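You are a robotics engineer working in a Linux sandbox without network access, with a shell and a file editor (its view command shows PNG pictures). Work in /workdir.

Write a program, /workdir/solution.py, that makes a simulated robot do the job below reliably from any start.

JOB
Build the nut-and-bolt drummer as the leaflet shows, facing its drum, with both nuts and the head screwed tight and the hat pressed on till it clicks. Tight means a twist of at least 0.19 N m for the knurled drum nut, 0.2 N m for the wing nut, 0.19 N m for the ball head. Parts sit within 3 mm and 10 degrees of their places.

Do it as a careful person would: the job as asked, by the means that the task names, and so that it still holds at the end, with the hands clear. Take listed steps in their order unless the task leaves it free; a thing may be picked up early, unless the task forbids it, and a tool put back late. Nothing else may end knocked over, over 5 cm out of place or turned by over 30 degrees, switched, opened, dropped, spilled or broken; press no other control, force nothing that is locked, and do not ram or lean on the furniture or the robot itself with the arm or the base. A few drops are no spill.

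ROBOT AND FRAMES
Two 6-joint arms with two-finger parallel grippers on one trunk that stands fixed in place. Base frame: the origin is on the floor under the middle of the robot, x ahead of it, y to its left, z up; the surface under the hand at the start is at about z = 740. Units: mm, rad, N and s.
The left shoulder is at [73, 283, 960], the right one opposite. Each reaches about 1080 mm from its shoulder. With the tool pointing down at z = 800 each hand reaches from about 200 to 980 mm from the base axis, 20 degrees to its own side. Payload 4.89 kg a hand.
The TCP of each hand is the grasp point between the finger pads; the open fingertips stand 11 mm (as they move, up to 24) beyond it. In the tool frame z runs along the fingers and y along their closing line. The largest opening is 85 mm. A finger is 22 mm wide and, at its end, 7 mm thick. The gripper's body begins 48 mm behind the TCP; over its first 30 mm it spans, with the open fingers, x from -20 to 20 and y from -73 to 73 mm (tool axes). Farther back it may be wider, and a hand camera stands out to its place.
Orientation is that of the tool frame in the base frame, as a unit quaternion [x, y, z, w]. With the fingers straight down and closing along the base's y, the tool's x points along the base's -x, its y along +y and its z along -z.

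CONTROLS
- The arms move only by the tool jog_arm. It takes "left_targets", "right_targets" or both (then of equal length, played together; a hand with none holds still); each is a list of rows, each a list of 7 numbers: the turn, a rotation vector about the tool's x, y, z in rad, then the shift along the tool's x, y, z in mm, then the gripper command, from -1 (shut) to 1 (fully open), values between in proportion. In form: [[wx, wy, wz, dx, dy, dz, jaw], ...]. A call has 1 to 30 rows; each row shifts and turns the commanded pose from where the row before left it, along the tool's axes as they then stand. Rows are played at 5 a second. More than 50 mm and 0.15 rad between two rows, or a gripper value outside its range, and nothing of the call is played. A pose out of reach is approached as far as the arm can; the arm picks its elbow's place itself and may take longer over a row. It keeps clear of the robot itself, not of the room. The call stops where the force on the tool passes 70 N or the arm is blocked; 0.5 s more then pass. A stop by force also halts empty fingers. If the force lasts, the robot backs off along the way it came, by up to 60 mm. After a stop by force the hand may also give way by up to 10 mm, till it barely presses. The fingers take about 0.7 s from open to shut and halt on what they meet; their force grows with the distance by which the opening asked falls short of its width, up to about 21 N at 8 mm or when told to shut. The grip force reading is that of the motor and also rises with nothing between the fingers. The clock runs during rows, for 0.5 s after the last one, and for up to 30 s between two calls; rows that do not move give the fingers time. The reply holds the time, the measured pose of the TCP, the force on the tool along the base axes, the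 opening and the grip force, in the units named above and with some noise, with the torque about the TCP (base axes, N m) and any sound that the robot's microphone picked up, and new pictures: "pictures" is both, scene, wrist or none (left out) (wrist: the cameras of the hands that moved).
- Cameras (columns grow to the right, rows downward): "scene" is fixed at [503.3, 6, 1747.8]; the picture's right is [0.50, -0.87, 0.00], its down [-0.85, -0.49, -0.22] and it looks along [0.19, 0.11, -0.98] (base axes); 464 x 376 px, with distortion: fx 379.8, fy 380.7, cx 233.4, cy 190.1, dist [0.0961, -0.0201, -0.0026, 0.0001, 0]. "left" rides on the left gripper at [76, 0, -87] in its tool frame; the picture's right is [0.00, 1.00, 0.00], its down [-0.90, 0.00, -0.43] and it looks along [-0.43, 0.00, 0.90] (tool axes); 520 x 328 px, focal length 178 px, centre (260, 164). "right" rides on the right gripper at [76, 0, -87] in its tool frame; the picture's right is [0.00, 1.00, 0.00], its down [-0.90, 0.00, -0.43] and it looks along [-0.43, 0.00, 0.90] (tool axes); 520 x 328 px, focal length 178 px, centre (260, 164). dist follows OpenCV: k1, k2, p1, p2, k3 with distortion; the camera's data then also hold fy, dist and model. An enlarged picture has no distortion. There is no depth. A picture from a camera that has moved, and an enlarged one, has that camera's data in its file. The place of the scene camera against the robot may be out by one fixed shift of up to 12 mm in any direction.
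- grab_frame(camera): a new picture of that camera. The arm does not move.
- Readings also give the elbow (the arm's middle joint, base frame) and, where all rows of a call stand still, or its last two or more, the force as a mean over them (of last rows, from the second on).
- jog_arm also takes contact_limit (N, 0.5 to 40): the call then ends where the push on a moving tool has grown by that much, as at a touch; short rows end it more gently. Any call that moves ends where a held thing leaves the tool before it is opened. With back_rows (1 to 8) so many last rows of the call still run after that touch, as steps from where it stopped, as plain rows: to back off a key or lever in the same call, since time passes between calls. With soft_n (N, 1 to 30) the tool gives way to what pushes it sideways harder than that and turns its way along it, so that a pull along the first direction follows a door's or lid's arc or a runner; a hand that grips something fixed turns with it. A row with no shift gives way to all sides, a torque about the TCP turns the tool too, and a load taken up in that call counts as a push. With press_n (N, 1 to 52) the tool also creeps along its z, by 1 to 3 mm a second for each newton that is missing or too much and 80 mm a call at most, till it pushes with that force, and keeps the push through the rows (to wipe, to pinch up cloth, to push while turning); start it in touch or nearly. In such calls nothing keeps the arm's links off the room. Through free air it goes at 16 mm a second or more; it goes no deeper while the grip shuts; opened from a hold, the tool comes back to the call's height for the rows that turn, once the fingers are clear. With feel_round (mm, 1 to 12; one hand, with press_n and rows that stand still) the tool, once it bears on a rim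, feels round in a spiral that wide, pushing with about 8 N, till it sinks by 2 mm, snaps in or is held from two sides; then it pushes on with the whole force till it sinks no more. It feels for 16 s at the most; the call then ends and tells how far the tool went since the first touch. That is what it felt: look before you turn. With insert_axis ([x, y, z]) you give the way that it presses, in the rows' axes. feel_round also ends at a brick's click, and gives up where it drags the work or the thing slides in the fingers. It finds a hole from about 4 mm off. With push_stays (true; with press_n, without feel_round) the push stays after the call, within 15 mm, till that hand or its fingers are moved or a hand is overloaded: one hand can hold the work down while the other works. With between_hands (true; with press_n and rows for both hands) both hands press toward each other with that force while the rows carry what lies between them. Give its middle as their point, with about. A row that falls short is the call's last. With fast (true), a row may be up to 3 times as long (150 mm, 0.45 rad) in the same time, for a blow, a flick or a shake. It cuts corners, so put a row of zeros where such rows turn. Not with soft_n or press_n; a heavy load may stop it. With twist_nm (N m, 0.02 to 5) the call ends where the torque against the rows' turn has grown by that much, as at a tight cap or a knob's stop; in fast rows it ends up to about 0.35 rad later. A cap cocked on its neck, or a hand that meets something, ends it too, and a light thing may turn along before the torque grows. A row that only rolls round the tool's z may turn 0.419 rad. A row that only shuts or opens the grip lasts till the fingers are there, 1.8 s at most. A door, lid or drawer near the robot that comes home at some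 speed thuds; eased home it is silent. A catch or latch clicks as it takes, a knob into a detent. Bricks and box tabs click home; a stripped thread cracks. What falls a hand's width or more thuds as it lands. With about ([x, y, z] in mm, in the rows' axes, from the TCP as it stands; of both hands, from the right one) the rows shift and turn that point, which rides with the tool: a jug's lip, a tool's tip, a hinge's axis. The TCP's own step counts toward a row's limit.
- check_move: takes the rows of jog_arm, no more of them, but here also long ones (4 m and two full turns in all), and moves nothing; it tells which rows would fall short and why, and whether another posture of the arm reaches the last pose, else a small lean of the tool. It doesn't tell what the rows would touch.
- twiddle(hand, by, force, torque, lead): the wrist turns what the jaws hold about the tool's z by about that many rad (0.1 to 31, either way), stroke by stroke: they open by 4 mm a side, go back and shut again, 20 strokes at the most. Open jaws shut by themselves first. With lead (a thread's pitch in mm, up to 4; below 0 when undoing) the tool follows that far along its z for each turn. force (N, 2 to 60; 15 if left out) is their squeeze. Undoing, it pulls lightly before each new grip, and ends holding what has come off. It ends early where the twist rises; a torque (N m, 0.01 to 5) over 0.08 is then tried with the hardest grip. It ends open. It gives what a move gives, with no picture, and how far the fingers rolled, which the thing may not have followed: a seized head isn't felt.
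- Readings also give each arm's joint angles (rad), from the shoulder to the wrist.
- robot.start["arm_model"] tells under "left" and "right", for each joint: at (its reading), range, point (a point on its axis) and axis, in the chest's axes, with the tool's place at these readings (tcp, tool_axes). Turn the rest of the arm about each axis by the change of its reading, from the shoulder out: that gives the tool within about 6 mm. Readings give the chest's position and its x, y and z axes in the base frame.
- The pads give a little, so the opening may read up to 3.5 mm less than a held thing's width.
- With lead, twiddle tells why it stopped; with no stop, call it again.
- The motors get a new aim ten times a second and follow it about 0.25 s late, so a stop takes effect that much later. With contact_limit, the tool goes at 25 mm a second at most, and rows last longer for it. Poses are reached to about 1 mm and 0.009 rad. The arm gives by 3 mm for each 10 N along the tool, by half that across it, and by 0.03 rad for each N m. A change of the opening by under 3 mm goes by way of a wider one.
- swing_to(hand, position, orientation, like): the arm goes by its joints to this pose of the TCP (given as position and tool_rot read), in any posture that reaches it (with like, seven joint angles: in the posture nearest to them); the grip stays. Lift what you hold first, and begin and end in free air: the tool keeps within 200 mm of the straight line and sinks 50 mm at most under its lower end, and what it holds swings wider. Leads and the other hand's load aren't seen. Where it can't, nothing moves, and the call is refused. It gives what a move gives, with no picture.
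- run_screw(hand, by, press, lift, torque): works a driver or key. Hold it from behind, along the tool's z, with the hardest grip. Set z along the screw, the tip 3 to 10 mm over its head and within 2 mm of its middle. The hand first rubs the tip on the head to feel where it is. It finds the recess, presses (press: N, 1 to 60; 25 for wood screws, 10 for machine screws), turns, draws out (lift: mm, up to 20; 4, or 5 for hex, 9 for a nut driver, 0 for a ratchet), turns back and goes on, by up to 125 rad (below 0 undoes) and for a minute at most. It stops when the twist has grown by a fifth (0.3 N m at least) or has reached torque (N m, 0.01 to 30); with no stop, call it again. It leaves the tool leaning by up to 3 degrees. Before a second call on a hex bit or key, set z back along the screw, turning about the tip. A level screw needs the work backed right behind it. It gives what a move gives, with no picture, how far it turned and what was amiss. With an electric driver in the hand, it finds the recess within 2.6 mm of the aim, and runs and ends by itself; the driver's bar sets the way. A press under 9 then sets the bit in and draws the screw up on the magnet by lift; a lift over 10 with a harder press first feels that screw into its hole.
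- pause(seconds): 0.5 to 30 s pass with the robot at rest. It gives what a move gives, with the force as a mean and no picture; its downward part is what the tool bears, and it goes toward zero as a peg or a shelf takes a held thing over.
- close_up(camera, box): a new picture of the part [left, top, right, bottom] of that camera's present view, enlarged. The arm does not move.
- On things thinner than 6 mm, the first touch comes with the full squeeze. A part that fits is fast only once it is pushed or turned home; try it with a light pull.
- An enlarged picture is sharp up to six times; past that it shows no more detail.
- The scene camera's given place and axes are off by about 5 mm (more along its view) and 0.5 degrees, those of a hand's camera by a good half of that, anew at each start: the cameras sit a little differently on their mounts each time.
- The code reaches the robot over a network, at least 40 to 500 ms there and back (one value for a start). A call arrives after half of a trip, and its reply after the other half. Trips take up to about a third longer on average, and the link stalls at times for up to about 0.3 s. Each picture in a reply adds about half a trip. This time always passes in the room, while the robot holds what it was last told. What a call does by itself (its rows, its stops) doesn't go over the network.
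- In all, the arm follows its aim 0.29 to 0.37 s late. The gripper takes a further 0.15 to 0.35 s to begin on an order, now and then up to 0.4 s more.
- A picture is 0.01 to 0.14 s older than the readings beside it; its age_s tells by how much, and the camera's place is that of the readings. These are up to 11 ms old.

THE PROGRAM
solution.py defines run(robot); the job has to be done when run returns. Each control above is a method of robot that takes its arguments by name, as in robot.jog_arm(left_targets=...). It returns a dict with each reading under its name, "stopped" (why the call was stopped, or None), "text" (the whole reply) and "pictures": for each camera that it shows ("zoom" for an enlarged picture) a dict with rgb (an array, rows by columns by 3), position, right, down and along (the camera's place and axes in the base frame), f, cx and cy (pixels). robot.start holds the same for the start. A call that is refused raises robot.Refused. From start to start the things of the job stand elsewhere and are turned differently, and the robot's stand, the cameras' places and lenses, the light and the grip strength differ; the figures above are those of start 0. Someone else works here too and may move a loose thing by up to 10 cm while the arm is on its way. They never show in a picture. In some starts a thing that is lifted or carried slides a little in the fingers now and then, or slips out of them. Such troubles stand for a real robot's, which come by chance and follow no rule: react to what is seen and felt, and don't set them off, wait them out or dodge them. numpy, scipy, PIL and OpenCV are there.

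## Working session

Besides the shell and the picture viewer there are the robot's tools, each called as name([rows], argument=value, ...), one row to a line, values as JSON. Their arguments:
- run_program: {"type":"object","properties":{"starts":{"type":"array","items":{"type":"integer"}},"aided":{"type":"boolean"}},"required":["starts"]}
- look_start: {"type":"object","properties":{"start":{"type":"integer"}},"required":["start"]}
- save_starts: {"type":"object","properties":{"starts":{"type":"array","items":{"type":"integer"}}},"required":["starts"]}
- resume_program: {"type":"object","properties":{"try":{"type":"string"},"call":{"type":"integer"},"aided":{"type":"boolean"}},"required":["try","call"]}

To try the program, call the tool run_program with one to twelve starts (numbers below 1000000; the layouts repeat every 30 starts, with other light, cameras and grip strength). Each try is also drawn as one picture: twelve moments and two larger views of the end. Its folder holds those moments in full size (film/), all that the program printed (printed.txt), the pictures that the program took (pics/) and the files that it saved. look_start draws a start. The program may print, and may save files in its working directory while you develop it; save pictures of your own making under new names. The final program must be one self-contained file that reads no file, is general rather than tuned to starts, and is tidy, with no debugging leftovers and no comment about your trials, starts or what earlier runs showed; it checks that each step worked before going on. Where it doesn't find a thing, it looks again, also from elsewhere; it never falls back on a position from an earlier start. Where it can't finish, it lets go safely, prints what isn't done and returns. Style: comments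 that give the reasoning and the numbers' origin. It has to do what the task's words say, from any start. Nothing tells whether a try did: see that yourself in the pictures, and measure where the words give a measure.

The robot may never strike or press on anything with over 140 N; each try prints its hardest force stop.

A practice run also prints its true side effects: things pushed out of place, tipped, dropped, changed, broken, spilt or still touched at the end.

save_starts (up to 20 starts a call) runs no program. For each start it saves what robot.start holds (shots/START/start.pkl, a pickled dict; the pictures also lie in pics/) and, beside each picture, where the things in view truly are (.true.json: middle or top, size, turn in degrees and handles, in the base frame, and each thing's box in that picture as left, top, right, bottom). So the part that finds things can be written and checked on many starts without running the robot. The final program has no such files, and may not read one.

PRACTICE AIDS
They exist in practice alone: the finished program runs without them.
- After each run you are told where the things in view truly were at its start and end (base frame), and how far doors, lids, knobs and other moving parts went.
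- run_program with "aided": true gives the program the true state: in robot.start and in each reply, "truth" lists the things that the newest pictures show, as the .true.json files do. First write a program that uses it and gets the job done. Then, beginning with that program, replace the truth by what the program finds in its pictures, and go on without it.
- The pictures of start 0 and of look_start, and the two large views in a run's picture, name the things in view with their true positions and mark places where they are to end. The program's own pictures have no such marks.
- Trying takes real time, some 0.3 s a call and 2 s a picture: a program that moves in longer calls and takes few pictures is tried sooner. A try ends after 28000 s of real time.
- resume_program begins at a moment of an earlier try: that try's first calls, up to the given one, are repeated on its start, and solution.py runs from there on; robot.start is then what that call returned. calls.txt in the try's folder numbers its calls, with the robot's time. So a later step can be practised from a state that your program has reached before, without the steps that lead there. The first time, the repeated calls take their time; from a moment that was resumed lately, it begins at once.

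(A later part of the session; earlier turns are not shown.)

```bash
cd /workdir && cat src/a_geometry.py src/b_shape.py src/c_parts.py
```

```text
import itertools
from contextlib import suppress
from dataclasses import dataclass
from functools import cached_property, lru_cache, reduce
from typing import NamedTuple

import cv2
import numpy as np
from scipy.ndimage import map_coordinates
from scipy.sparse import csr_matrix
from scipy.spatial import ConvexHull, KDTree
from scipy.spatial.transform import Rotation

# ----------------------------------------------------------------------------
# Rigid motions. A pose is a 4 x 4 matrix; lengths are in mm, angles in rad.
# ----------------------------------------------------------------------------

X, Y, Z = np.eye(3)
DEG = np.pi / 180


def unit(v):
    v = np.asarray(v, float)
    return v / (np.linalg.norm(v, axis=-1, keepdims=True) + 1e-12)


def dot(a, b):
    return np.einsum("...i,...i->...", a, b)


def pose(rotation=np.eye(3), position=(0, 0, 0)):
    T = np.eye(4)
    T[:3, :3], T[:3, 3] = rotation, position
    return T


def shift(v):
    return pose(position=v)


def turn(rotvec):
    return pose(cv2.Rodrigues(np.asarray(rotvec, float))[0])


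def inverse(T):
    return pose(T[:3, :3].T, -T[:3, :3].T @ T[:3, 3])


def apply(T, points):
    return np.asarray(points) @ T[:3, :3].T + T[:3, 3]


def rotvec_of(T):
    return Rotation.from_matrix(T[:3, :3]).as_rotvec()


def turn_about(point, rotvec):
    return shift(point) @ turn(rotvec) @ shift(-np.asarray(point))


def angle(a, b):
    return np.arccos(np.clip(dot(unit(a), unit(b)), -1, 1))


def square_to(v):
    """Some unit vector at right angles to v."""
    return unit(np.cross(v, X if abs(unit(v)[0]) < 0.8 else Y))


def swing(a, b):
    """The rotation vector of the shortest turn from direction a to direction b."""
    axis = np.cross(unit(a), unit(b))
    return angle(a, b) * (unit(axis) if np.linalg.norm(axis) > 1e-9 else square_to(a))


def heading(azimuth, tilt=np.pi / 2):
    """The unit vector that leans from the vertical by tilt toward azimuth."""
    return np.array([np.cos(azimuth) * np.sin(tilt), np.sin(azimuth) * np.sin(tilt), np.cos(tilt)])


def sphere_points(n):
    """n directions spread evenly (a Fibonacci spiral)."""
    k = np.arange(n) + 0.5
    return heading(k * np.pi * (3 - 5 ** 0.5), np.arccos(1 - 2 * k / n)).T


def lattice(*axes):
    return np.stack(np.meshgrid(*axes, indexing="ij"), -1).reshape(-1, len(axes))


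# ----------------------------------------------------------------------------
# Shapes: solids that know which of their edges a camera sees.
# ----------------------------------------------------------------------------

def polygon_depth(points, polygon):
    """How far 2-D points lie inside a polygon (below 0: outside)."""
    nearest = np.full(len(points), np.inf)
    inside = np.zeros(len(points), bool)
    for a, b in zip(polygon, np.roll(polygon, -1, 0)):
        d, e = points - a, b - a
        t = np.clip(d @ e / (e @ e + 1e-12), 0, 1)
        nearest = np.minimum(nearest, np.hypot(*(d - t[:, None] * e).T))
        if e[1]:
            inside ^= ((d[:, 1] < 0) != (d[:, 1] < e[1])) & (d[:, 0] < d[:, 1] * e[0] / e[1])
    return np.where(inside, nearest, -nearest)


def regular(n, across_flats):
    """A regular polygon with a flat facing +x."""
    return heading((np.arange(n) + 0.5) * 2 * np.pi / n, np.full(n, np.pi / 2))[:2].T \
        * across_flats / 2 / np.cos(np.pi / n)


def rectangle(x0, x1, y0, y1):
    return np.array([(x0, y0), (x1, y0), (x1, y1), (x0, y1)], float)


class Shape:
    """A union of simple solids, less its bores.

    Sharp edges are kept as sample points. Round surfaces are kept as rings
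    and balls, since their outline depends on where the camera is.
    """

    def __init__(self, spacing=1.0, voxel=0.5):
        self.spacing, self.voxel = spacing, voxel
        self.weight = 1.0                   # how much the edges that are added next count
        self.creases = np.zeros((0, 7))     # point, tangent, length
        self.rings = np.zeros((0, 9))       # centre, axis, radius, flare, length
        self.balls = []                     # centre, half axes, lowest z, highest z
        self.solids, self.bores = [], []    # depth functions
        self.extremes = []

    def _samples(self, length):
        n = max(1, round(self.weight * length / self.spacing))
        return (np.arange(n)[:, None] + 0.5) / n, self.weight * length / n

    @staticmethod
    def _grown(table, t, *columns):
        return np.vstack([table, np.hstack([c + 0 * t for c in columns])])

    def line(self, a, b):
        a, b = np.array(a, float), np.array(b, float)
        t, step = self._samples(np.linalg.norm(b - a))
        self.creases = self._grown(self.creases, t, a + t * (b - a), unit(b - a), step)
        return self

    def circle(self, centre, radius):
        t, step = self._samples(2 * np.pi * radius)
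        out = np.cos(2 * np.pi * t) * X + np.sin(2 * np.pi * t) * Y
        self.creases = self._grown(self.creases, t, centre + radius * out, np.cross(Z, out), step)
        return self

    def cone(self, a, b, ra, rb):
        length = np.linalg.norm(b - a)
        t, step = self._samples(np.hypot(length, rb - ra))
        self.rings = self._grown(self.rings, t, a + t * (b - a), unit(b - a),
                                 ra + t * (rb - ra), (rb - ra) / length, step)

    def lathe(self, profile, at=(0, 0)):
        """A solid turned about a vertical axis; profile lists (radius, z) from the bottom up."""
        foot = np.array([*at, 0.0])
        path = np.array([(0, profile[0][1]), *profile, (0, profile[-1][1])], float)
        for before, here, after in zip(path, path[1:], path[2:]):
            if angle(here - before, after - here) > 35 * DEG:
                self.circle(foot + here[1] * Z, here[0])
            if after[1] > here[1]:
                self.cone(foot + here[1] * Z, foot + after[1] * Z, here[0], after[0])
        section = np.vstack([path[1:-1], path[-2:0:-1] * (-1, 1)])
        self.solids.append(lambda p: polygon_depth(
            np.c_[np.hypot(*(p - foot)[:, :2].T), p[:, 2]], section))
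        self.extremes += [foot + (r, r, z) for r, z in section]
        return self

    def prism(self, polygon, z0, z1, frame=np.eye(4), bore=False):
        """A polygon drawn out along the z of frame; as a bore it is cut out instead."""
        polygon = np.array(polygon, float)
        for a, b in zip(polygon, np.roll(polygon, -1, 0)):
            low, high, low_next, high_next = apply(frame, [(*a, z0), (*a, z1), (*b, z0), (*b, z1)])
            self.line(low, low_next).line(high, high_next)
            if not bore:
                self.line(low, high)
                self.extremes += [low, high]

        def depth(p):
            p = apply(inverse(frame), p)
            along = np.minimum(p[:, 2] - z0, z1 - p[:, 2]) + (5 if bore else 0)
            return np.minimum(polygon_depth(p[:, :2], polygon), along)
        (self.bores if bore else self.solids).append(depth)
        return self

    def drill(self, diameter, z0, z1):
        """A round hole along z, right through."""
        self.bores.append(lambda p: diameter / 2 - np.hypot(p[:, 0], p[:, 1]))
        return self.circle(z0 * Z, diameter / 2).circle(z1 * Z, diameter / 2)

    def wire(self, path, radius):
        path = np.array(path, float)
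        for a, b in zip(path, path[1:]):
            self.cone(a, b, radius, radius)

            def depth(p, a=a, e=b - a):
                t = np.clip((p - a) @ e / (e @ e), 0, 1)
                return radius - np.linalg.norm(p - a - t[:, None] * e, axis=1)
            self.solids.append(depth)
        self.extremes += [path.min(0) - radius, path.max(0) + radius]
        return self

    def ball(self, centre, half_axes, z0=-np.inf, z1=np.inf):
        """A ball or an egg, cut off flat below z0 and above z1."""
        centre, half_axes = np.array(centre, float), np.ones(3) * half_axes
        self.balls.append((centre, half_axes, z0, z1))
        self.solids.append(lambda p: np.minimum(
            (1 - np.linalg.norm((p - centre) / half_axes, axis=1)) * half_axes.min(),
            np.minimum(p[:, 2] - z0, z1 - p[:, 2])))
        self.extremes += [centre - half_axes, centre + half_axes]
        return self

    def depth(self, points):
        """How far points lie inside the material."""
        depth = np.full(len(points), -np.inf)
        for solid in self.solids:
            depth = np.maximum(depth, solid(points))
        for bore in self.bores:
            depth = np.minimum(depth, -bore(points))
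        return depth

    @cached_property
    def grid(self):
        """The corner and the depths of a voxel grid with an empty border."""
        low = np.min(self.extremes, 0) - 2 * self.voxel
        axes = [np.arange(a, b + 3 * self.voxel, self.voxel)
                for a, b in zip(low, np.max(self.extremes, 0))]
        return low, self.depth(lattice(*axes)).reshape([len(a) for a in axes]).astype(np.float32)

    @cached_property
    def skin(self):
        """Points all over the surface."""
        low, depth = self.grid
        return low + self.voxel * np.argwhere((depth > -0.3 * self.voxel) & (depth < 0.7 * self.voxel))

    @cached_property
    def middle(self):
        """The middle of the bounding box."""
        return (self.skin.min(0) + self.skin.max(0)) / 2

    @cached_property
    def centroid(self):
        low, depth = self.grid
        return low + self.voxel * np.argwhere(depth > 0).mean(0)

    @cached_property
    def radius(self):
        return np.linalg.norm(self.skin - self.middle, axis=1).max()

    @cached_property
    def corners(self):
        """The corners of the convex hull."""
        return self.skin[ConvexHull(self.skin).vertices]

    def hides(self, points, eye):
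        """Whether material lies between each point and the eye (all in the shape's frame)."""
        low, depth = self.grid
        size = np.array(depth.shape)
        start = ((points - low) / self.voxel + 0.5).astype(np.float32)
        way = (unit(eye - points) + 1e-6).astype(np.float32)
        # Only the stretch of each ray inside the grid is walked.
        a, b = (0.1 - start) / way, (size.astype(np.float32) - 0.1 - start) / way
        enter, leave = np.maximum(np.minimum(a, b).max(1), 0), np.maximum(a, b).min(1)
        crosses = enter < leave
        steps = np.linspace(0, 1, 48, dtype=np.float32) ** 1.4
        t = enter[crosses, None] + (leave - enter)[crosses, None] * steps
        i, j, k = ((start[crosses, c, None] + way[crosses, c, None] * t).astype(np.int32)
                   for c in range(3))
        hidden = np.zeros(len(points), bool)
        # A ray that only grazes the surface, as at an outline, is not stopped.
        hidden[crosses] = depth.take((i * size[1] + j) * size[2] + k, mode="clip").max(1) \
            > 0.75 * self.voxel
        return hidden

    def all_edges(self, eye):
        """Rows of (point, tangent, length) for creases and outlines, hidden ones too."""
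        rows = [self.creases]
        centre, axis = self.rings[:, :3], self.rings[:, 3:6]
        radius, flare, length = self.rings[:, 6:].T
        height = dot(eye - centre, axis)
        toward = eye - centre - height[:, None] * axis
        # A cone's outline is where its surface normal is square to the line of sight.
        cos = (radius + flare * height) / (np.linalg.norm(toward, axis=1) + 1e-9)
        toward = unit(toward)
        aside = np.cross(axis, toward) * np.sqrt(np.clip(1 - cos ** 2, 0, 1))[:, None]
        for sign in (1, -1):
            out = toward * cos[:, None] + sign * aside
            rows.append(np.c_[centre + radius[:, None] * out, unit(axis + flare[:, None] * out),
                              length][abs(cos) < 1])
        for centre, half_axes, z0, z1 in self.balls:
            e = (eye - centre) / half_axes
            t, step = self._samples(2 * np.pi * half_axes.mean())
            u = square_to(e)
            v = np.cross(unit(e), u)
            cos, sin = np.cos(2 * np.pi * t), np.sin(2 * np.pi * t)
            p = centre + half_axes * (e / (e @ e) + (cos * u + sin * v) * np.sqrt(1 - 1 / (e @ e)))
            rows.append(np.c_[p, unit(half_axes * (cos * v - sin * u)), step + 0 * t]
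                        [(p[:, 2] > z0) & (p[:, 2] < z1)])
        return np.vstack(rows)

    def edges(self, eye):
        """The rows of the edges that the eye sees."""
        rows = self.all_edges(eye)
        rows = rows[~self.hides(rows[:, :3], eye)]
        # An edge just round the corner lies too shallow for the voxels; interpolation finds it.
        low, depth = self.grid
        ahead = rows[:, :3] + 2 * self.voxel * unit(eye - rows[:, :3])
        return rows[map_coordinates(depth, (ahead - low).T / self.voxel, order=1) < 0.1 * self.voxel]



# ----------------------------------------------------------------------------
# The kit. Sizes were measured by fitting these shapes to close-ups. Each part's
# z runs up its bore from its underside; its x is the way the drummer faces.
# ----------------------------------------------------------------------------

FIGURE, DRUM, CYMBAL = (-55.0, 106.0), (12.0, 54.0), (60.0, 87.0)   # posts: x on the base, height
PLATE, SHOULDER = 8.0, 96.4     # tops of the base plate and of the figure post's square stretch
HEAD_PEG = (FIGURE[0], 129.4)   # the hat's post, once the head is on
LEAFLET_LEAN = shift(5 * Z) @ turn(-Y * 60 * DEG)
MAT = (245.0, 600.0, 11.0)
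PEGS = [(-70, 245, 9, 36), (20, 255, 9, 38), (0, 135, 5, 12), (75, 90, 3, 8),   # x, y, radius, height
        (10, -150, 3, 15), (-70, -235, 7, 12), (15, -235, 7, 14)]


def plate(shape):
    return shape.prism(rectangle(-79.7, 79.7, -35.8, 35.8), 0, 7.6)


def base_shape():
    shape = Shape(1.0, 1.0).prism(regular(4, 7.9) + (FIGURE[0], 0), 7.6, SHOULDER)
    for (x, top), foot in ((FIGURE, SHOULDER), (DRUM, 7.6), (CYMBAL, 7.6)):
        shape.lathe([(2.95, foot), (2.95, top - 1.76), (2.0, top)], (x, 0))
    shape.weight = 0.25     # the plate's edges are rounded, so they are less exact
    return plate(shape)


def solid():
    return Shape(1.0, 0.7)


def hub():
    """The hex nut with the square hole that the legs and the arms are fixed to."""
    return solid().prism(regular(6, 21.4), 0, 12.05).prism(regular(4, 8.7), 0, 12.05, bore=True)


def leg_shape():
    shape = hub()
    for side in np.array([(1, 1, 1), (1, -1, 1)]):
        shape.wire(side * [(8, 4.57, 6.75), (29.78, 15.21, 6.5), (30.22, 17.06, -22)], 2.64)
        shape.ball(side * (34.68, 17.98, -22.89), (7.26, 4.53, 2.95))
    return shape


def arm_shape():
    shape = hub()
    for *limb, hand, tip in ([(1.9, 10, 6.9), (13.9, 24.2, -2.9), (32.8, 19.2, -8.2), (56, 17.7, -26.1)],
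                             [(1.9, -10, 6.9), (12.1, -23.8, -3.2), (31.6, -19, -11), (55.1, -16.1, -29.1)]):
        shape.wire([*limb, hand], 2.26).ball(hand, 3.8).wire([hand, tip], 1.15)
    return shape


def spring_shape():
    t = np.linspace(0, 1, 109)      # nine coils of twelve straight bits each
    helix = 8.13 * heading(18 * np.pi * t, np.pi / 2 + 0 * t).T + np.outer(1.84 + 34.4 * t, Z)
    shape = solid().wire(helix[:13], 1.84).wire(helix[-13:], 1.84)
    # The inner coils all look alike, so the ends and the outline must decide the pose.
    shape.weight = 1.5
    shape.cone(3 * Z, 35 * Z, 9.8, 9.8)
    shape.weight = 0.2
    return shape.wire(helix[12:-12], 1.84)


def wing_shape():
    shape = solid().lathe([(6.5, 0), (6.5, 10.1)]).drill(6.5, 0, 10.1)
    wing = np.array([(6, 1.8), (12, 5.2), (16.25, 14.05), (13.85, 17.7), (8.95, 15.9), (6, 10.45)])
    for side in (1, -1):
        shape.prism(wing * (side, 1), -1.31, 1.31, turn(X * np.pi / 2))
    return shape


def head_shape():
    return solid().lathe([(6.93, 0), (6.93, 6)]).circle(3.05 * Z, 6.93).circle(0 * Z, 3.15) \
        .ball(14.55 * Z, 13.43, 0, 25.5).circle(25.5 * Z, 7.77).lathe([(2.95, 22), (2.95, 30.8), (2.2, 31.4)])


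def hat_shape():
    return solid().lathe([(15.98, 0), (15.98, 1.53)]).prism(regular(6, 18.18), 1.53, 8.19) \
        .lathe([(9.5, 8.2), (8.69, 11.5), (5, 13.3), (0.5, 14)]).circle(0 * Z, 3.2)


def knurled_shape():
    shape = solid().lathe([(7.1, 0), (7.1, 5), (12.1, 5), (12.1, 13.93)]).drill(6.45, 0, 13.93)
    shape.weight = 0.4      # the ridges only show where they catch the light
    for ridge in regular(24, 24.3):
        shape.line((*ridge, 5), (*ridge, 13.93))
    return shape


def stool_shape():
    return solid().prism(regular(6, 23.8), 0, 28).drill(11.9, 0, 28)


def drum_shape():
    return solid().lathe([(20.96, 0), (20.96, 35.9), (19.3, 35.9), (19.3, 3)]).drill(7, 0, 3)


def skin_shape():
    return solid().lathe([(22, 0), (22, 3)]).drill(7, 0, 3)


def tube_shape():
    return solid().lathe([(6, 0), (6, 70)]).drill(7, 0, 70)


def cymbal_shape():
    return solid().lathe([(24, 0.5), (8, 3.4), (5.5, 4.7)]).drill(7, 3.7, 4.7)


def mat_shape():
    """The mat, from the middle of its top, with its fixed wooden pegs."""
    shape = Shape(4.0, 2.0).prism(rectangle(-MAT[0] / 2, MAT[0] / 2, -MAT[1] / 2, MAT[1] / 2), -MAT[2], 0)
    for x, y, radius, height in PEGS:
        shape.lathe([(radius, 0), (radius, height)], (x, y))
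    return shape


def leaflet_shape():
    """An A3 board that leans back, from the table under the middle of its lower edge."""
    shape = Shape(6.0, 4.0).prism(rectangle(0, 297, -210, 210), -1, 0, LEAFLET_LEAN)
    shape.weight = 0        # the room under it has no edges, but is out of sight
    return shape.prism([(0, -8), (148, -8), (148, 260), (0, 3)], -209, 209, turn(X * np.pi / 2))


class Pinch(NamedTuple):
    """A place where the pads can meet a part."""

    frame: np.ndarray   # its y is the closing line, and the pads touch along its z
    width: float
    length: float       # of the line of touch
    shaky: float = 0.0  # a cost, where the part could twist out
    skew: float = 0.0   # how far each pad's line of touch lies to one side of the closing line


def waist(width, z0, z1, azimuths=range(0, 180, 15), x=0.0, **flaws):
    """Pinches across the bore, where the pads touch the part from z0 up to z1."""
    return [Pinch(shift((x, 0, (z0 + z1) / 2)) @ turn(Z * (a - 90) * DEG), width, z1 - z0, **flaws) for a in azimuths]


def ends(height, diameter):
    """The pinch along the bore, for a part that lies too close beside something."""
    return [Pinch(shift(Z * height / 2) @ turn(X * np.pi / 2), height, diameter, 0.5)]


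FLATS = (0, 60, 120)


@dataclass(eq=False)
class Part:
    name: str
    shape: Shape
    post: tuple
    seat: float                 # height of its underside over the mat once it is in place
    pinches: list
    fold: int = 0               # how often it looks the same in a full turn (0: round)
    yaws: tuple = tuple(range(0, 360, 15))      # the ways it may face once it is in place
    reversible: bool = False    # both ends are alike
    mouth: float = 0.0          # height of the bore's lower end over its underside
    twist: float = 0.0          # N m that make it tight, if it is screwed on
    snaps: bool = False         # it is pressed on till it clicks

    @cached_property
    def stencils(self):
        return Stencils(self.shape, self.fold)

    @cached_property
    def cloud(self):
        """About 1500 points of its surface."""
        return self.shape.skin[::len(self.shape.skin) // 1500 + 1]

    @property
    def reach(self):
        """How far it goes down its post."""
        return self.post[1] - self.seat - self.mouth

    def middle(self, T):
        return apply(T, self.shape.middle)

    def righted(self, T):
        """The same pose, with a reversible part's higher or nearer end named its top."""
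        return T @ turn_about(self.shape.middle, X * np.pi) if self.reversible and T[2, 2] < 0.3 * T[0, 2] else T


def kit():
    """The parts in the order of the leaflet's steps 2 to 13."""
    round_the_ball = [Pinch(shift(14.55 * Z) @ turn(Z * a * DEG) @ turn(X * 25 * DEG), 26.9, 0, 0.3)
                      for a in range(0, 360, 30)]
    by_the_hub = waist(21.4, 0, 12, FLATS) + ends(12, 21)
    return [
        Part("copper drum", drum_shape(), DRUM, 8, waist(42, 0, 36) + ends(36, 40)),
        Part("drum skin", skin_shape(), DRUM, 44, waist(44, 0, 3), reversible=True),
        Part("knurled drum nut", knurled_shape(), DRUM, 47, waist(24.4, 5, 14) + ends(14, 14), twist=0.19),
        Part("cymbal tube", tube_shape(), CYMBAL, 8, waist(12, 0, 70) + ends(70, 12), reversible=True),
        Part("cymbal", cymbal_shape(), CYMBAL, 75, waist(48, 0, 1), mouth=3),
        Part("wing nut", wing_shape(), CYMBAL, 80, waist(13, 0, 9.8, [90]) + waist(32.5, 14, 14, [0]),
             fold=2, twist=0.2),
        Part("long stool nut", stool_shape(), FIGURE, 8, waist(23.8, 0, 28, FLATS) + ends(28, 23)
             + waist(27.5, 0, 28, (30, 90, 150), shaky=0.5), fold=6, yaws=tuple(range(0, 360, 60)), reversible=True),
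        Part("leg piece", leg_shape(), FIGURE, 36, by_the_hub + waist(24.7, 0, 12, [90]), fold=1, yaws=(0,)),
        Part("body spring", spring_shape(), FIGURE, 48, waist(20, 2, 36) + ends(38, 16), fold=1, reversible=True),
        Part("arm piece", arm_shape(), FIGURE, 86, by_the_hub + waist(52.9, -3, -3, [89], x=13, shaky=1),
             fold=1, yaws=(0,)),
        Part("ball head", head_shape(), FIGURE, 98, waist(26.9, 14.55, 14.55) + round_the_ball + ends(31.4, 4),
             twist=0.19),
        Part("hat", hat_shape(), HEAD_PEG, 123.5, waist(18.6, 1.5, 8.2, FLATS) + waist(32, 0, 1.5),
             fold=6, yaws=tuple(range(0, 360, 60)), snaps=True)]
```

```bash
cd /workdir && cat src/d_vision.py src/d_z_search.py
```

```text
# ----------------------------------------------------------------------------
# Fitting shapes to pictures. The steel mirrors whatever it lies on, so its
# colour tells little; its edges, seen from several sides, fix its pose.
# ----------------------------------------------------------------------------

# Mixes relative changes of R, G and B into brightness and two colour contrasts.
# Colour counts more, because shadows change the brightness alone.
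CONTRASTS = np.array([[1 / 3, 1.2, 0], [1 / 3, -1.2, 0.9], [1 / 3, 0, -0.9]], np.float32)
DARK = 20.0     # grey levels added before dividing, so that grain in the dark is no edge


class View:
    """A picture with the pose of its camera and the things known to block its sight."""

    def __init__(self, picture, bias, correction, blockers):
        self.rgb = np.asarray(picture["rgb"], np.float32)
        axes = np.column_stack([picture[k] for k in ("right", "down", "along")])
        self.given = pose(Rotation.from_matrix(axes).as_matrix(), picture["position"] - bias)
        self.camera = self.given @ correction
        self.f = picture["f"]
        self.centre = np.array([picture["cx"], picture["cy"]]) - 0.5    # to array indices
        self.size = np.array(self.rgb.shape[1::-1])
        self.blockers = list(blockers)      # (shape, pose)
        self._blurred = {}

    @property
    def eye(self):
        return self.camera[:3, 3]

    def blurred(self, sigma):
        sigma = max(0.8, round(sigma * 2) / 2)
        if sigma not in self._blurred:
            self._blurred[sigma] = cv2.GaussianBlur(self.rgb, (0, 0), sigma)
        return self._blurred[sigma]

    def project(self, points):
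        """Pixels and depths of points."""
        q = (points - self.eye) @ self.camera[:3, :3]
        depth = np.maximum(q[..., 2], 1e-3)
        return self.centre + self.f * q[..., :2] / depth[..., None], depth

    def ground(self, pixels, z):
        """Where the rays through pixels meet the level z."""
        rays = np.c_[(pixels - self.centre) / self.f, np.ones(len(pixels))] @ self.camera[:3, :3].T
        return self.eye + rays * ((z - self.eye[2]) / np.minimum(rays[:, 2:], -1e-3))

    def shows(self, points):
        pixels, _ = self.project(points)
        shown = ((pixels > 2) & (pixels < self.size - 3)).all(1)
        for shape, T in self.blockers:
            back = inverse(T)
            shown[shown] = ~shape.hides(apply(back, points[shown]), apply(back, self.eye))
        return shown

    def trace(self, points, tangents, lengths):
        """For edge samples: pixel, normal in the picture, mm per pixel, length as seen."""
        pixels, depth = self.project(points)
        along = (self.project(points + 0.01 * tangents)[0] - pixels) * 100
        scale = depth / self.f
        seen = lengths * np.linalg.norm(along, axis=-1) * scale
        return pixels, unit(along)[..., ::-1] * (1, -1), scale, seen

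    def outline(self, shape, T):
        """The edge points of the shape at pose T that this view shows, and their trace."""
        rows = shape.edges(apply(inverse(T), self.eye))
        points = apply(T, rows[:, :3])
        shown = self.shows(points)
        return points[shown], *self.trace(points[shown], rows[shown, 3:6] @ T[:3, :3].T, rows[shown, 6])

    def contrast(self, pixels, normals, offsets, sigma):
        """The height of the step in the picture, as a share, at offsets along the normals."""
        step = offsets[1] - offsets[0]
        wider = np.r_[offsets[0] - step, offsets, offsets[-1] + step]
        where = (pixels[:, None] + normals[:, None] * wider[:, None]).astype(np.float32)
        colours = cv2.remap(self.blurred(sigma), where, None, cv2.INTER_LINEAR,
                            borderMode=cv2.BORDER_REPLICATE)
        slope = (colours[:, 2:] - colours[:, :-2]) / (colours.mean(1, keepdims=True) + DARK) @ CONTRASTS
        # A step blurred by s pixels has the slope 1 / (2.5 s); the lens adds about 1 pixel.
        return np.sqrt(dot(slope, slope)) * (2.5 * np.hypot(sigma, 1) / (2 * step))

    def peaks(self, pixels, normals, offsets, sigma):
        """The step heights along the normals, and the trust that an edge lies at each offset."""
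        height = self.contrast(pixels, normals, offsets, sigma)
        # Sharpening leaves a faint echo beside a strong edge; that is no edge.
        peak = (height >= cv2.dilate(height, np.ones((1, 3)))) & (height > 0.5 * cv2.dilate(height, np.ones((1, 9))))
        peak[:, [0, -1]] = False
        return height, peak * height ** 2 / (height ** 2 + np.float32(0.15 ** 2))

    def nearest_edges(self, pixels, normals, reach):
        """For each sample the way (pixels) to the likeliest edge in reach, and the trust in it."""
        step = max(0.7, reach / 8)
        half = max(4, int(round(reach / step)))
        offsets = np.arange(-half, half + 1) * step
        height, trust = self.peaks(pixels, normals, offsets, min(0.8 * step, 3))
        best = np.argmax(trust * np.exp(-0.5 * (offsets / (0.6 * half * step)) ** 2), 1).clip(1)
        row = np.arange(len(best))
        left, mid, right = (height[row, best + k] for k in (-1, 0, 1))
        between = 0.5 * (left - right) / np.minimum(left - 2 * mid + right, -1e-6)
        return offsets[best] + step * np.clip(between, -0.5, 0.5), trust[row, best]

    def across(self, pixels, normals):
        """The directions in space that move edge points along their normals in the picture."""
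        return np.c_[normals, -dot(normals, pixels - self.centre) / self.f] @ self.camera[:3, :3].T

    def misfit(self, shape, T, reach):
        """Edge points, the direction and way (mm) each should move, its length and its trust."""
        points, pixels, normals, scale, seen = self.outline(shape, T)
        if not len(points):
            return points, points, seen, seen, seen
        reach = max(reach, 2.5 * scale.mean())
        way, trust = self.nearest_edges(pixels, normals, reach / scale.mean())
        way = way * scale
        return points, self.across(pixels, normals), way, seen, trust / (1 + (way / (0.3 * reach)) ** 2)


def support(shape, T, views, telling=lambda points, eye: True):
    """The share of the shape's edges that the views bear out: over 0.3 if right, 0.1 by chance."""
    borne, length = 0, 10       # the 10 mm keep a glimpse from counting as proof
    for view in views:
        points, _, _, seen, trust = view.misfit(shape, T, 0.8)
        borne, length = borne + seen @ (trust * telling(points, view.eye)), length + seen.sum()
    return borne / length


def moved(T, centre, twist):
    """The pose T after a turn about centre and a shift."""
    return shift(twist[3:]) @ turn_about(centre, twist[:3]) @ T


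def fit(shape, T, views, reaches=(1.2, 0.9, 0.7, 0.6), prior=None):
    """Move the shape from pose T until its edges lie on the nearest ones in the views.

    Each round looks for edges within its reach (mm). A prior (pose, 6 x 6
    stiffness for turn and shift of the middle) pulls toward that pose.
    """
    damping = np.diag([0.3 * shape.radius ** 2] * 3 + [1.0] * 3) * 0.3
    for reach in reaches:
        middle = apply(T, shape.middle)
        A, b = damping.copy(), np.zeros(6)
        for view in views:
            points, across, way, seen, trust = view.misfit(shape, T, reach)
            J = np.c_[np.cross(points - middle, across), across]
            A += J.T * (seen * trust) @ J
            b += J.T * (seen * trust) @ way
        if prior is not None:
            wanted, stiffness = prior
            A += stiffness
            b += stiffness @ np.r_[rotvec_of(wanted @ inverse(T)), apply(wanted, shape.middle) - middle]
        T = moved(T, middle, np.linalg.solve(A, b))
    return T


def stiffness(turns, shifts):
    """The prior for a pose that is known to within these turns and shifts along the base axes."""
    return np.diag(0.3 / np.r_[turns * np.ones(3), shifts * np.ones(3)] ** 2)


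STANDING = stiffness(np.array([0.005, 0.005, 5]) * DEG, np.array([10, 10, 0.01]))   # it can only slide
ON_A_POST = stiffness(np.array([3, 3, 10]) * DEG, np.array([0.7, 0.7, 3]))


def fit_camera(shape, T, views, correction, reaches):
    """As fit(), but the camera's seat on its mount is an unknown as well."""
    for reach in reaches:
        A, b = np.diag([2e4, 2e4, 100, .1, .1, .1] + [3e3] * 3 + [.1] * 3), np.zeros(12)    # damping
        for view in views:
            view.camera = view.given @ correction
            points, across, way, seen, trust = view.misfit(shape, T, reach)
            axes = view.camera[:3, :3]
            J = np.c_[np.cross(points - T[:3, 3], across), across,
                      -np.cross(points - view.eye, across) @ axes, -across @ axes]
            A += J.T * (seen * trust) @ J
            b += J.T * (seen * trust) @ way
        step = np.linalg.solve(A, b)
        T, correction = moved(T, T[:3, 3], step[:6]), correction @ shift(step[9:]) @ turn(step[6:9])
    return T, correction


def shake(shape, T, views, reach):
    """Find the best pose within about reach mm of T by random trials that narrow down.

    Gleams and shadows run beside the true edges, and fit() alone would cling to them.
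    """
    middle, step = apply(T, shape.middle), 0.08 * reach
    offsets = np.arange(-25, 26) * step
    rates, trusts = [], []
    for view in views:
        points, pixels, normals, scale, seen = view.outline(shape, T)
        if len(points):
            across = view.across(pixels, normals) * (scale.mean() / scale)[:, None]
            rates.append(np.c_[np.cross(points - middle, across), across])
            trusts.append(view.peaks(pixels, normals, offsets / scale.mean(), 0.6 * step / scale.mean())[1]
                          * seen[:, None].astype(np.float32))
    if not rates:
        return T
    rates, trusts = np.vstack(rates), np.vstack(trusts)
    every = len(rates) // 500 + 1
    rates, trusts = rates[::every], trusts[::every]
    # Trials are drawn so that the edges move about equally far whichever way the pose does.
    stiff = rates.T @ rates / len(rates) + 0.03 * np.diag([0.3 * shape.radius ** 2] * 3 + [1.0] * 3)
    spread = np.linalg.inv(np.linalg.cholesky(stiff))
    random, best = np.random.default_rng(0), np.zeros((1, 6))
    starts = np.arange(len(rates), dtype=np.int32) * len(offsets)
    for size in 0.3 * reach * 0.72 ** np.arange(8):
        smooth = cv2.GaussianBlur(trusts, (0, 1), max(0.9, 0.6 * size / step))
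        trials = np.vstack([best, random.choice(best, 300) + size * random.normal(size=(300, 6)) @ spread])
        cells = ((trials / step).astype(np.float32) @ rates.T.astype(np.float32) + 25.5).clip(0, 50)
        best = trials[np.argsort(-smooth.take(starts + cells.astype(np.int32)).sum(1))[:8]]
    return moved(T, middle, best[0])


SLOPES = 8      # edge directions told apart in the coarse searches


def slope_of(tangents):
    return np.rint(np.arctan2(tangents[..., 1], tangents[..., 0]) / np.pi * SLOPES).astype(int) % SLOPES


def edges_by_slope(rgb, spread):
    """For each direction (in array axes), how clearly such an edge runs within about spread pixels."""
    gx, gy = np.gradient(np.log(rgb + DARK) @ CONTRASTS, axis=(0, 1))
    strength = dot(gx, gx) + dot(gy, gy)
    maps = []
    for slope in np.arange(SLOPES) * np.pi / SLOPES:
        across = gy * np.float32(np.cos(slope)) - gx * np.float32(np.sin(slope))
        clear = (dot(across, across) / (strength + 1e-9)) ** 4 * strength / (strength + 0.05 ** 2)
        maps.append(cv2.GaussianBlur(cv2.dilate(clear, np.ones((spread + 1,) * 2)), (0, 0), 0.4 * spread))
    # Where edges run every way, as on the spring or in print, any shape would match.
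    return np.array(maps) - 0.7 * np.mean(maps, 0)


def slide(shape, T, view, reach, yaws, step=4.0):
    """Find a shape that stands as at T, but up to reach mm aside and turned by one of the yaws."""
    maps = edges_by_slope(view.blurred(0.8), 2)
    shifts = lattice(*[np.arange(-reach, reach + 1, step)] * 2, [0])
    found = []
    for yaw in yaws:
        turned = turn_about(T[:3, 3], Z * yaw) @ T
        points, _, normals, _, _ = view.outline(shape, turned)
        some = slice(None, None, len(points) // 150 + 1)
        pixels = np.rint(view.project(points[some] + shifts[:, None])[0].clip(0, view.size - 1)).astype(int)
        match = maps[slope_of(normals[some] * (1, -1)), pixels[..., 1], pixels[..., 0]].sum(1) \
            / (pixels.shape[1] + 1)
        found.append((match.max(), shift(shifts[match.argmax()]) @ turned))
    return max(found, key=lambda item: item[0])[1]


class Stencils:
    """A shape's edges from all sides and at all rolls, to find it in any pose without a guess.

    The stencils are coarse, as they only have to bring the shape within reach of fit().
    """

    TURNS = 30      # steps in a full turn
    HALF = 14       # cells from the shape's middle to its farthest point
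    SLACK = 12      # cells by which the middle may lie off the place that is searched
    POINTS = 64     # edge points in a stencil

    def __init__(self, shape, fold, distance=290):
        self.shape, self.cell = shape, shape.radius / (self.HALF - 0.6)
        self.step = 2 * np.pi / self.TURNS
        self.counts = np.array([self.TURNS // (fold or self.TURNS), self.TURNS // 2, self.TURNS])
        # Euler angles of the camera in the shape's frame: azimuth, polar angle, roll.
        self.cameras = Rotation.from_euler("ZYZ", (lattice(*map(range, self.counts)) + 0.5) * self.step)
        columns, width = [], 2 * self.HALF + 1
        for rolled in self.cameras.as_matrix().reshape(-1, self.TURNS, 3, 3):
            rows = shape.edges(shape.middle + distance * rolled[0, :, 2])
            length = np.cumsum(rows[:, 6] * np.linalg.norm(rows[:, 3:6] @ rolled[0, :, :2], axis=1))
            rows = rows[np.searchsorted(length, (np.arange(self.POINTS) + 0.5) / self.POINTS * length[-1])]
            points, tangents = (rows[:, :3] - shape.middle) @ rolled, rows[:, 3:6] @ rolled
            cells = np.rint(points[..., :2] / (1 - points[..., 2:] / distance) / self.cell) + self.HALF
            columns.append(((slope_of(tangents) * width + cells[..., 0]) * width + cells[..., 1]).astype(np.int32))
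        columns = np.concatenate(columns).ravel()
        self.matrix = csr_matrix((np.full(len(columns), 1 / self.POINTS, np.float32), columns,
                                  np.arange(0, len(columns) + 1, self.POINTS)),
                                 shape=(len(self.cameras), SLOPES * width ** 2))

    def edge_maps(self, view, frame, fine=4):
        """For each edge direction, how clearly such an edge runs near each cell of the frame's plane."""
        n = (2 * (self.HALF + self.SLACK) + 1) * fine
        ticks = (np.arange(n) - (n - 1) / 2) * self.cell / fine
        pixels, depth = view.project(apply(frame, lattice(ticks, ticks, [0])))
        patch = cv2.remap(view.blurred(0.8 * self.cell / fine * view.f / depth.mean()),
                          pixels.reshape(n, n, 2).astype(np.float32), None, cv2.INTER_LINEAR,
                          borderMode=cv2.BORDER_REPLICATE)
        return np.array([cv2.resize(edges, (n // fine,) * 2, interpolation=cv2.INTER_AREA)
                         for edges in edges_by_slope(patch, fine)])

    def guesses(self, views, place, floors, count):
        """The likeliest poses near place, as (match, pose), no two of them alike.

        floors are the lowest and the highest level that the shape could rest on there.
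        """
        offsets = lattice(*[np.arange(-self.SLACK, self.SLACK + 1.0)] * 3)
        offsets = offsets[np.linalg.norm(offsets, axis=1) <= self.SLACK]
        frames = [shift(place) @ turn(swing(Z, view.eye - place)) for view in views]
        matches, cells = [], []
        for view, frame in zip(views, frames):
            windows = np.lib.stride_tricks.sliding_window_view(
                self.edge_maps(view, frame), (2 * self.SLACK + 1,) * 2, (1, 2))
            match = self.matrix @ windows.reshape(self.matrix.shape[1], -1)
            # Each stencil in the first view stands for an orientation, and so for one in this view.
            angles = (self.cameras * Rotation.from_matrix((inverse(frames[0]) @ frame)[:3, :3])).as_euler("ZYZ")
            matches.append(match[np.ravel_multi_index((angles // self.step).astype(int).T, self.counts, "wrap")])
            cells.append((np.rint(offsets @ frame[:3, :2]).astype(int) + self.SLACK) @ (2 * self.SLACK + 1, 1))
        hopeful = np.argsort(-sum(match.max(1) for match in matches))[:300]
        total = sum(match[hopeful][:, cell] for match, cell in zip(matches, cells)) / len(views)
        turns = frames[0][:3, :3] @ self.cameras[hopeful].inv().as_matrix()
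        lowest = (turns[:, 2] @ (self.shape.corners - self.shape.middle).T).min(1)[:, None] \
            + place[2] + self.cell * offsets[:, 2]
        total -= 0.025 * (abs(lowest - lowest.clip(*floors)) - 1 - self.cell).clip(0, 4)
        found = []
        for k in np.argsort(-total.max(1)):
            T = pose(turns[k], place + self.cell * offsets[total[k].argmax()]) @ shift(-self.shape.middle)
            if not any(self.alike(T, other) for _, other in found):
                found.append((total[k].max(), T))
                if len(found) == count:
                    break
        return found

    def alike(self, a, b):
        change = inverse(a) @ b
        period = self.counts[0] * self.step
        spin = (np.arctan2(change[1, 0], change[0, 0]) + period / 2) % period - period / 2
        return max(angle(change[:3, 2], Z), abs(spin)) < 1.7 * self.step \
            and np.linalg.norm(apply(change, self.shape.middle) - self.shape.middle) < 3 * self.cell
```

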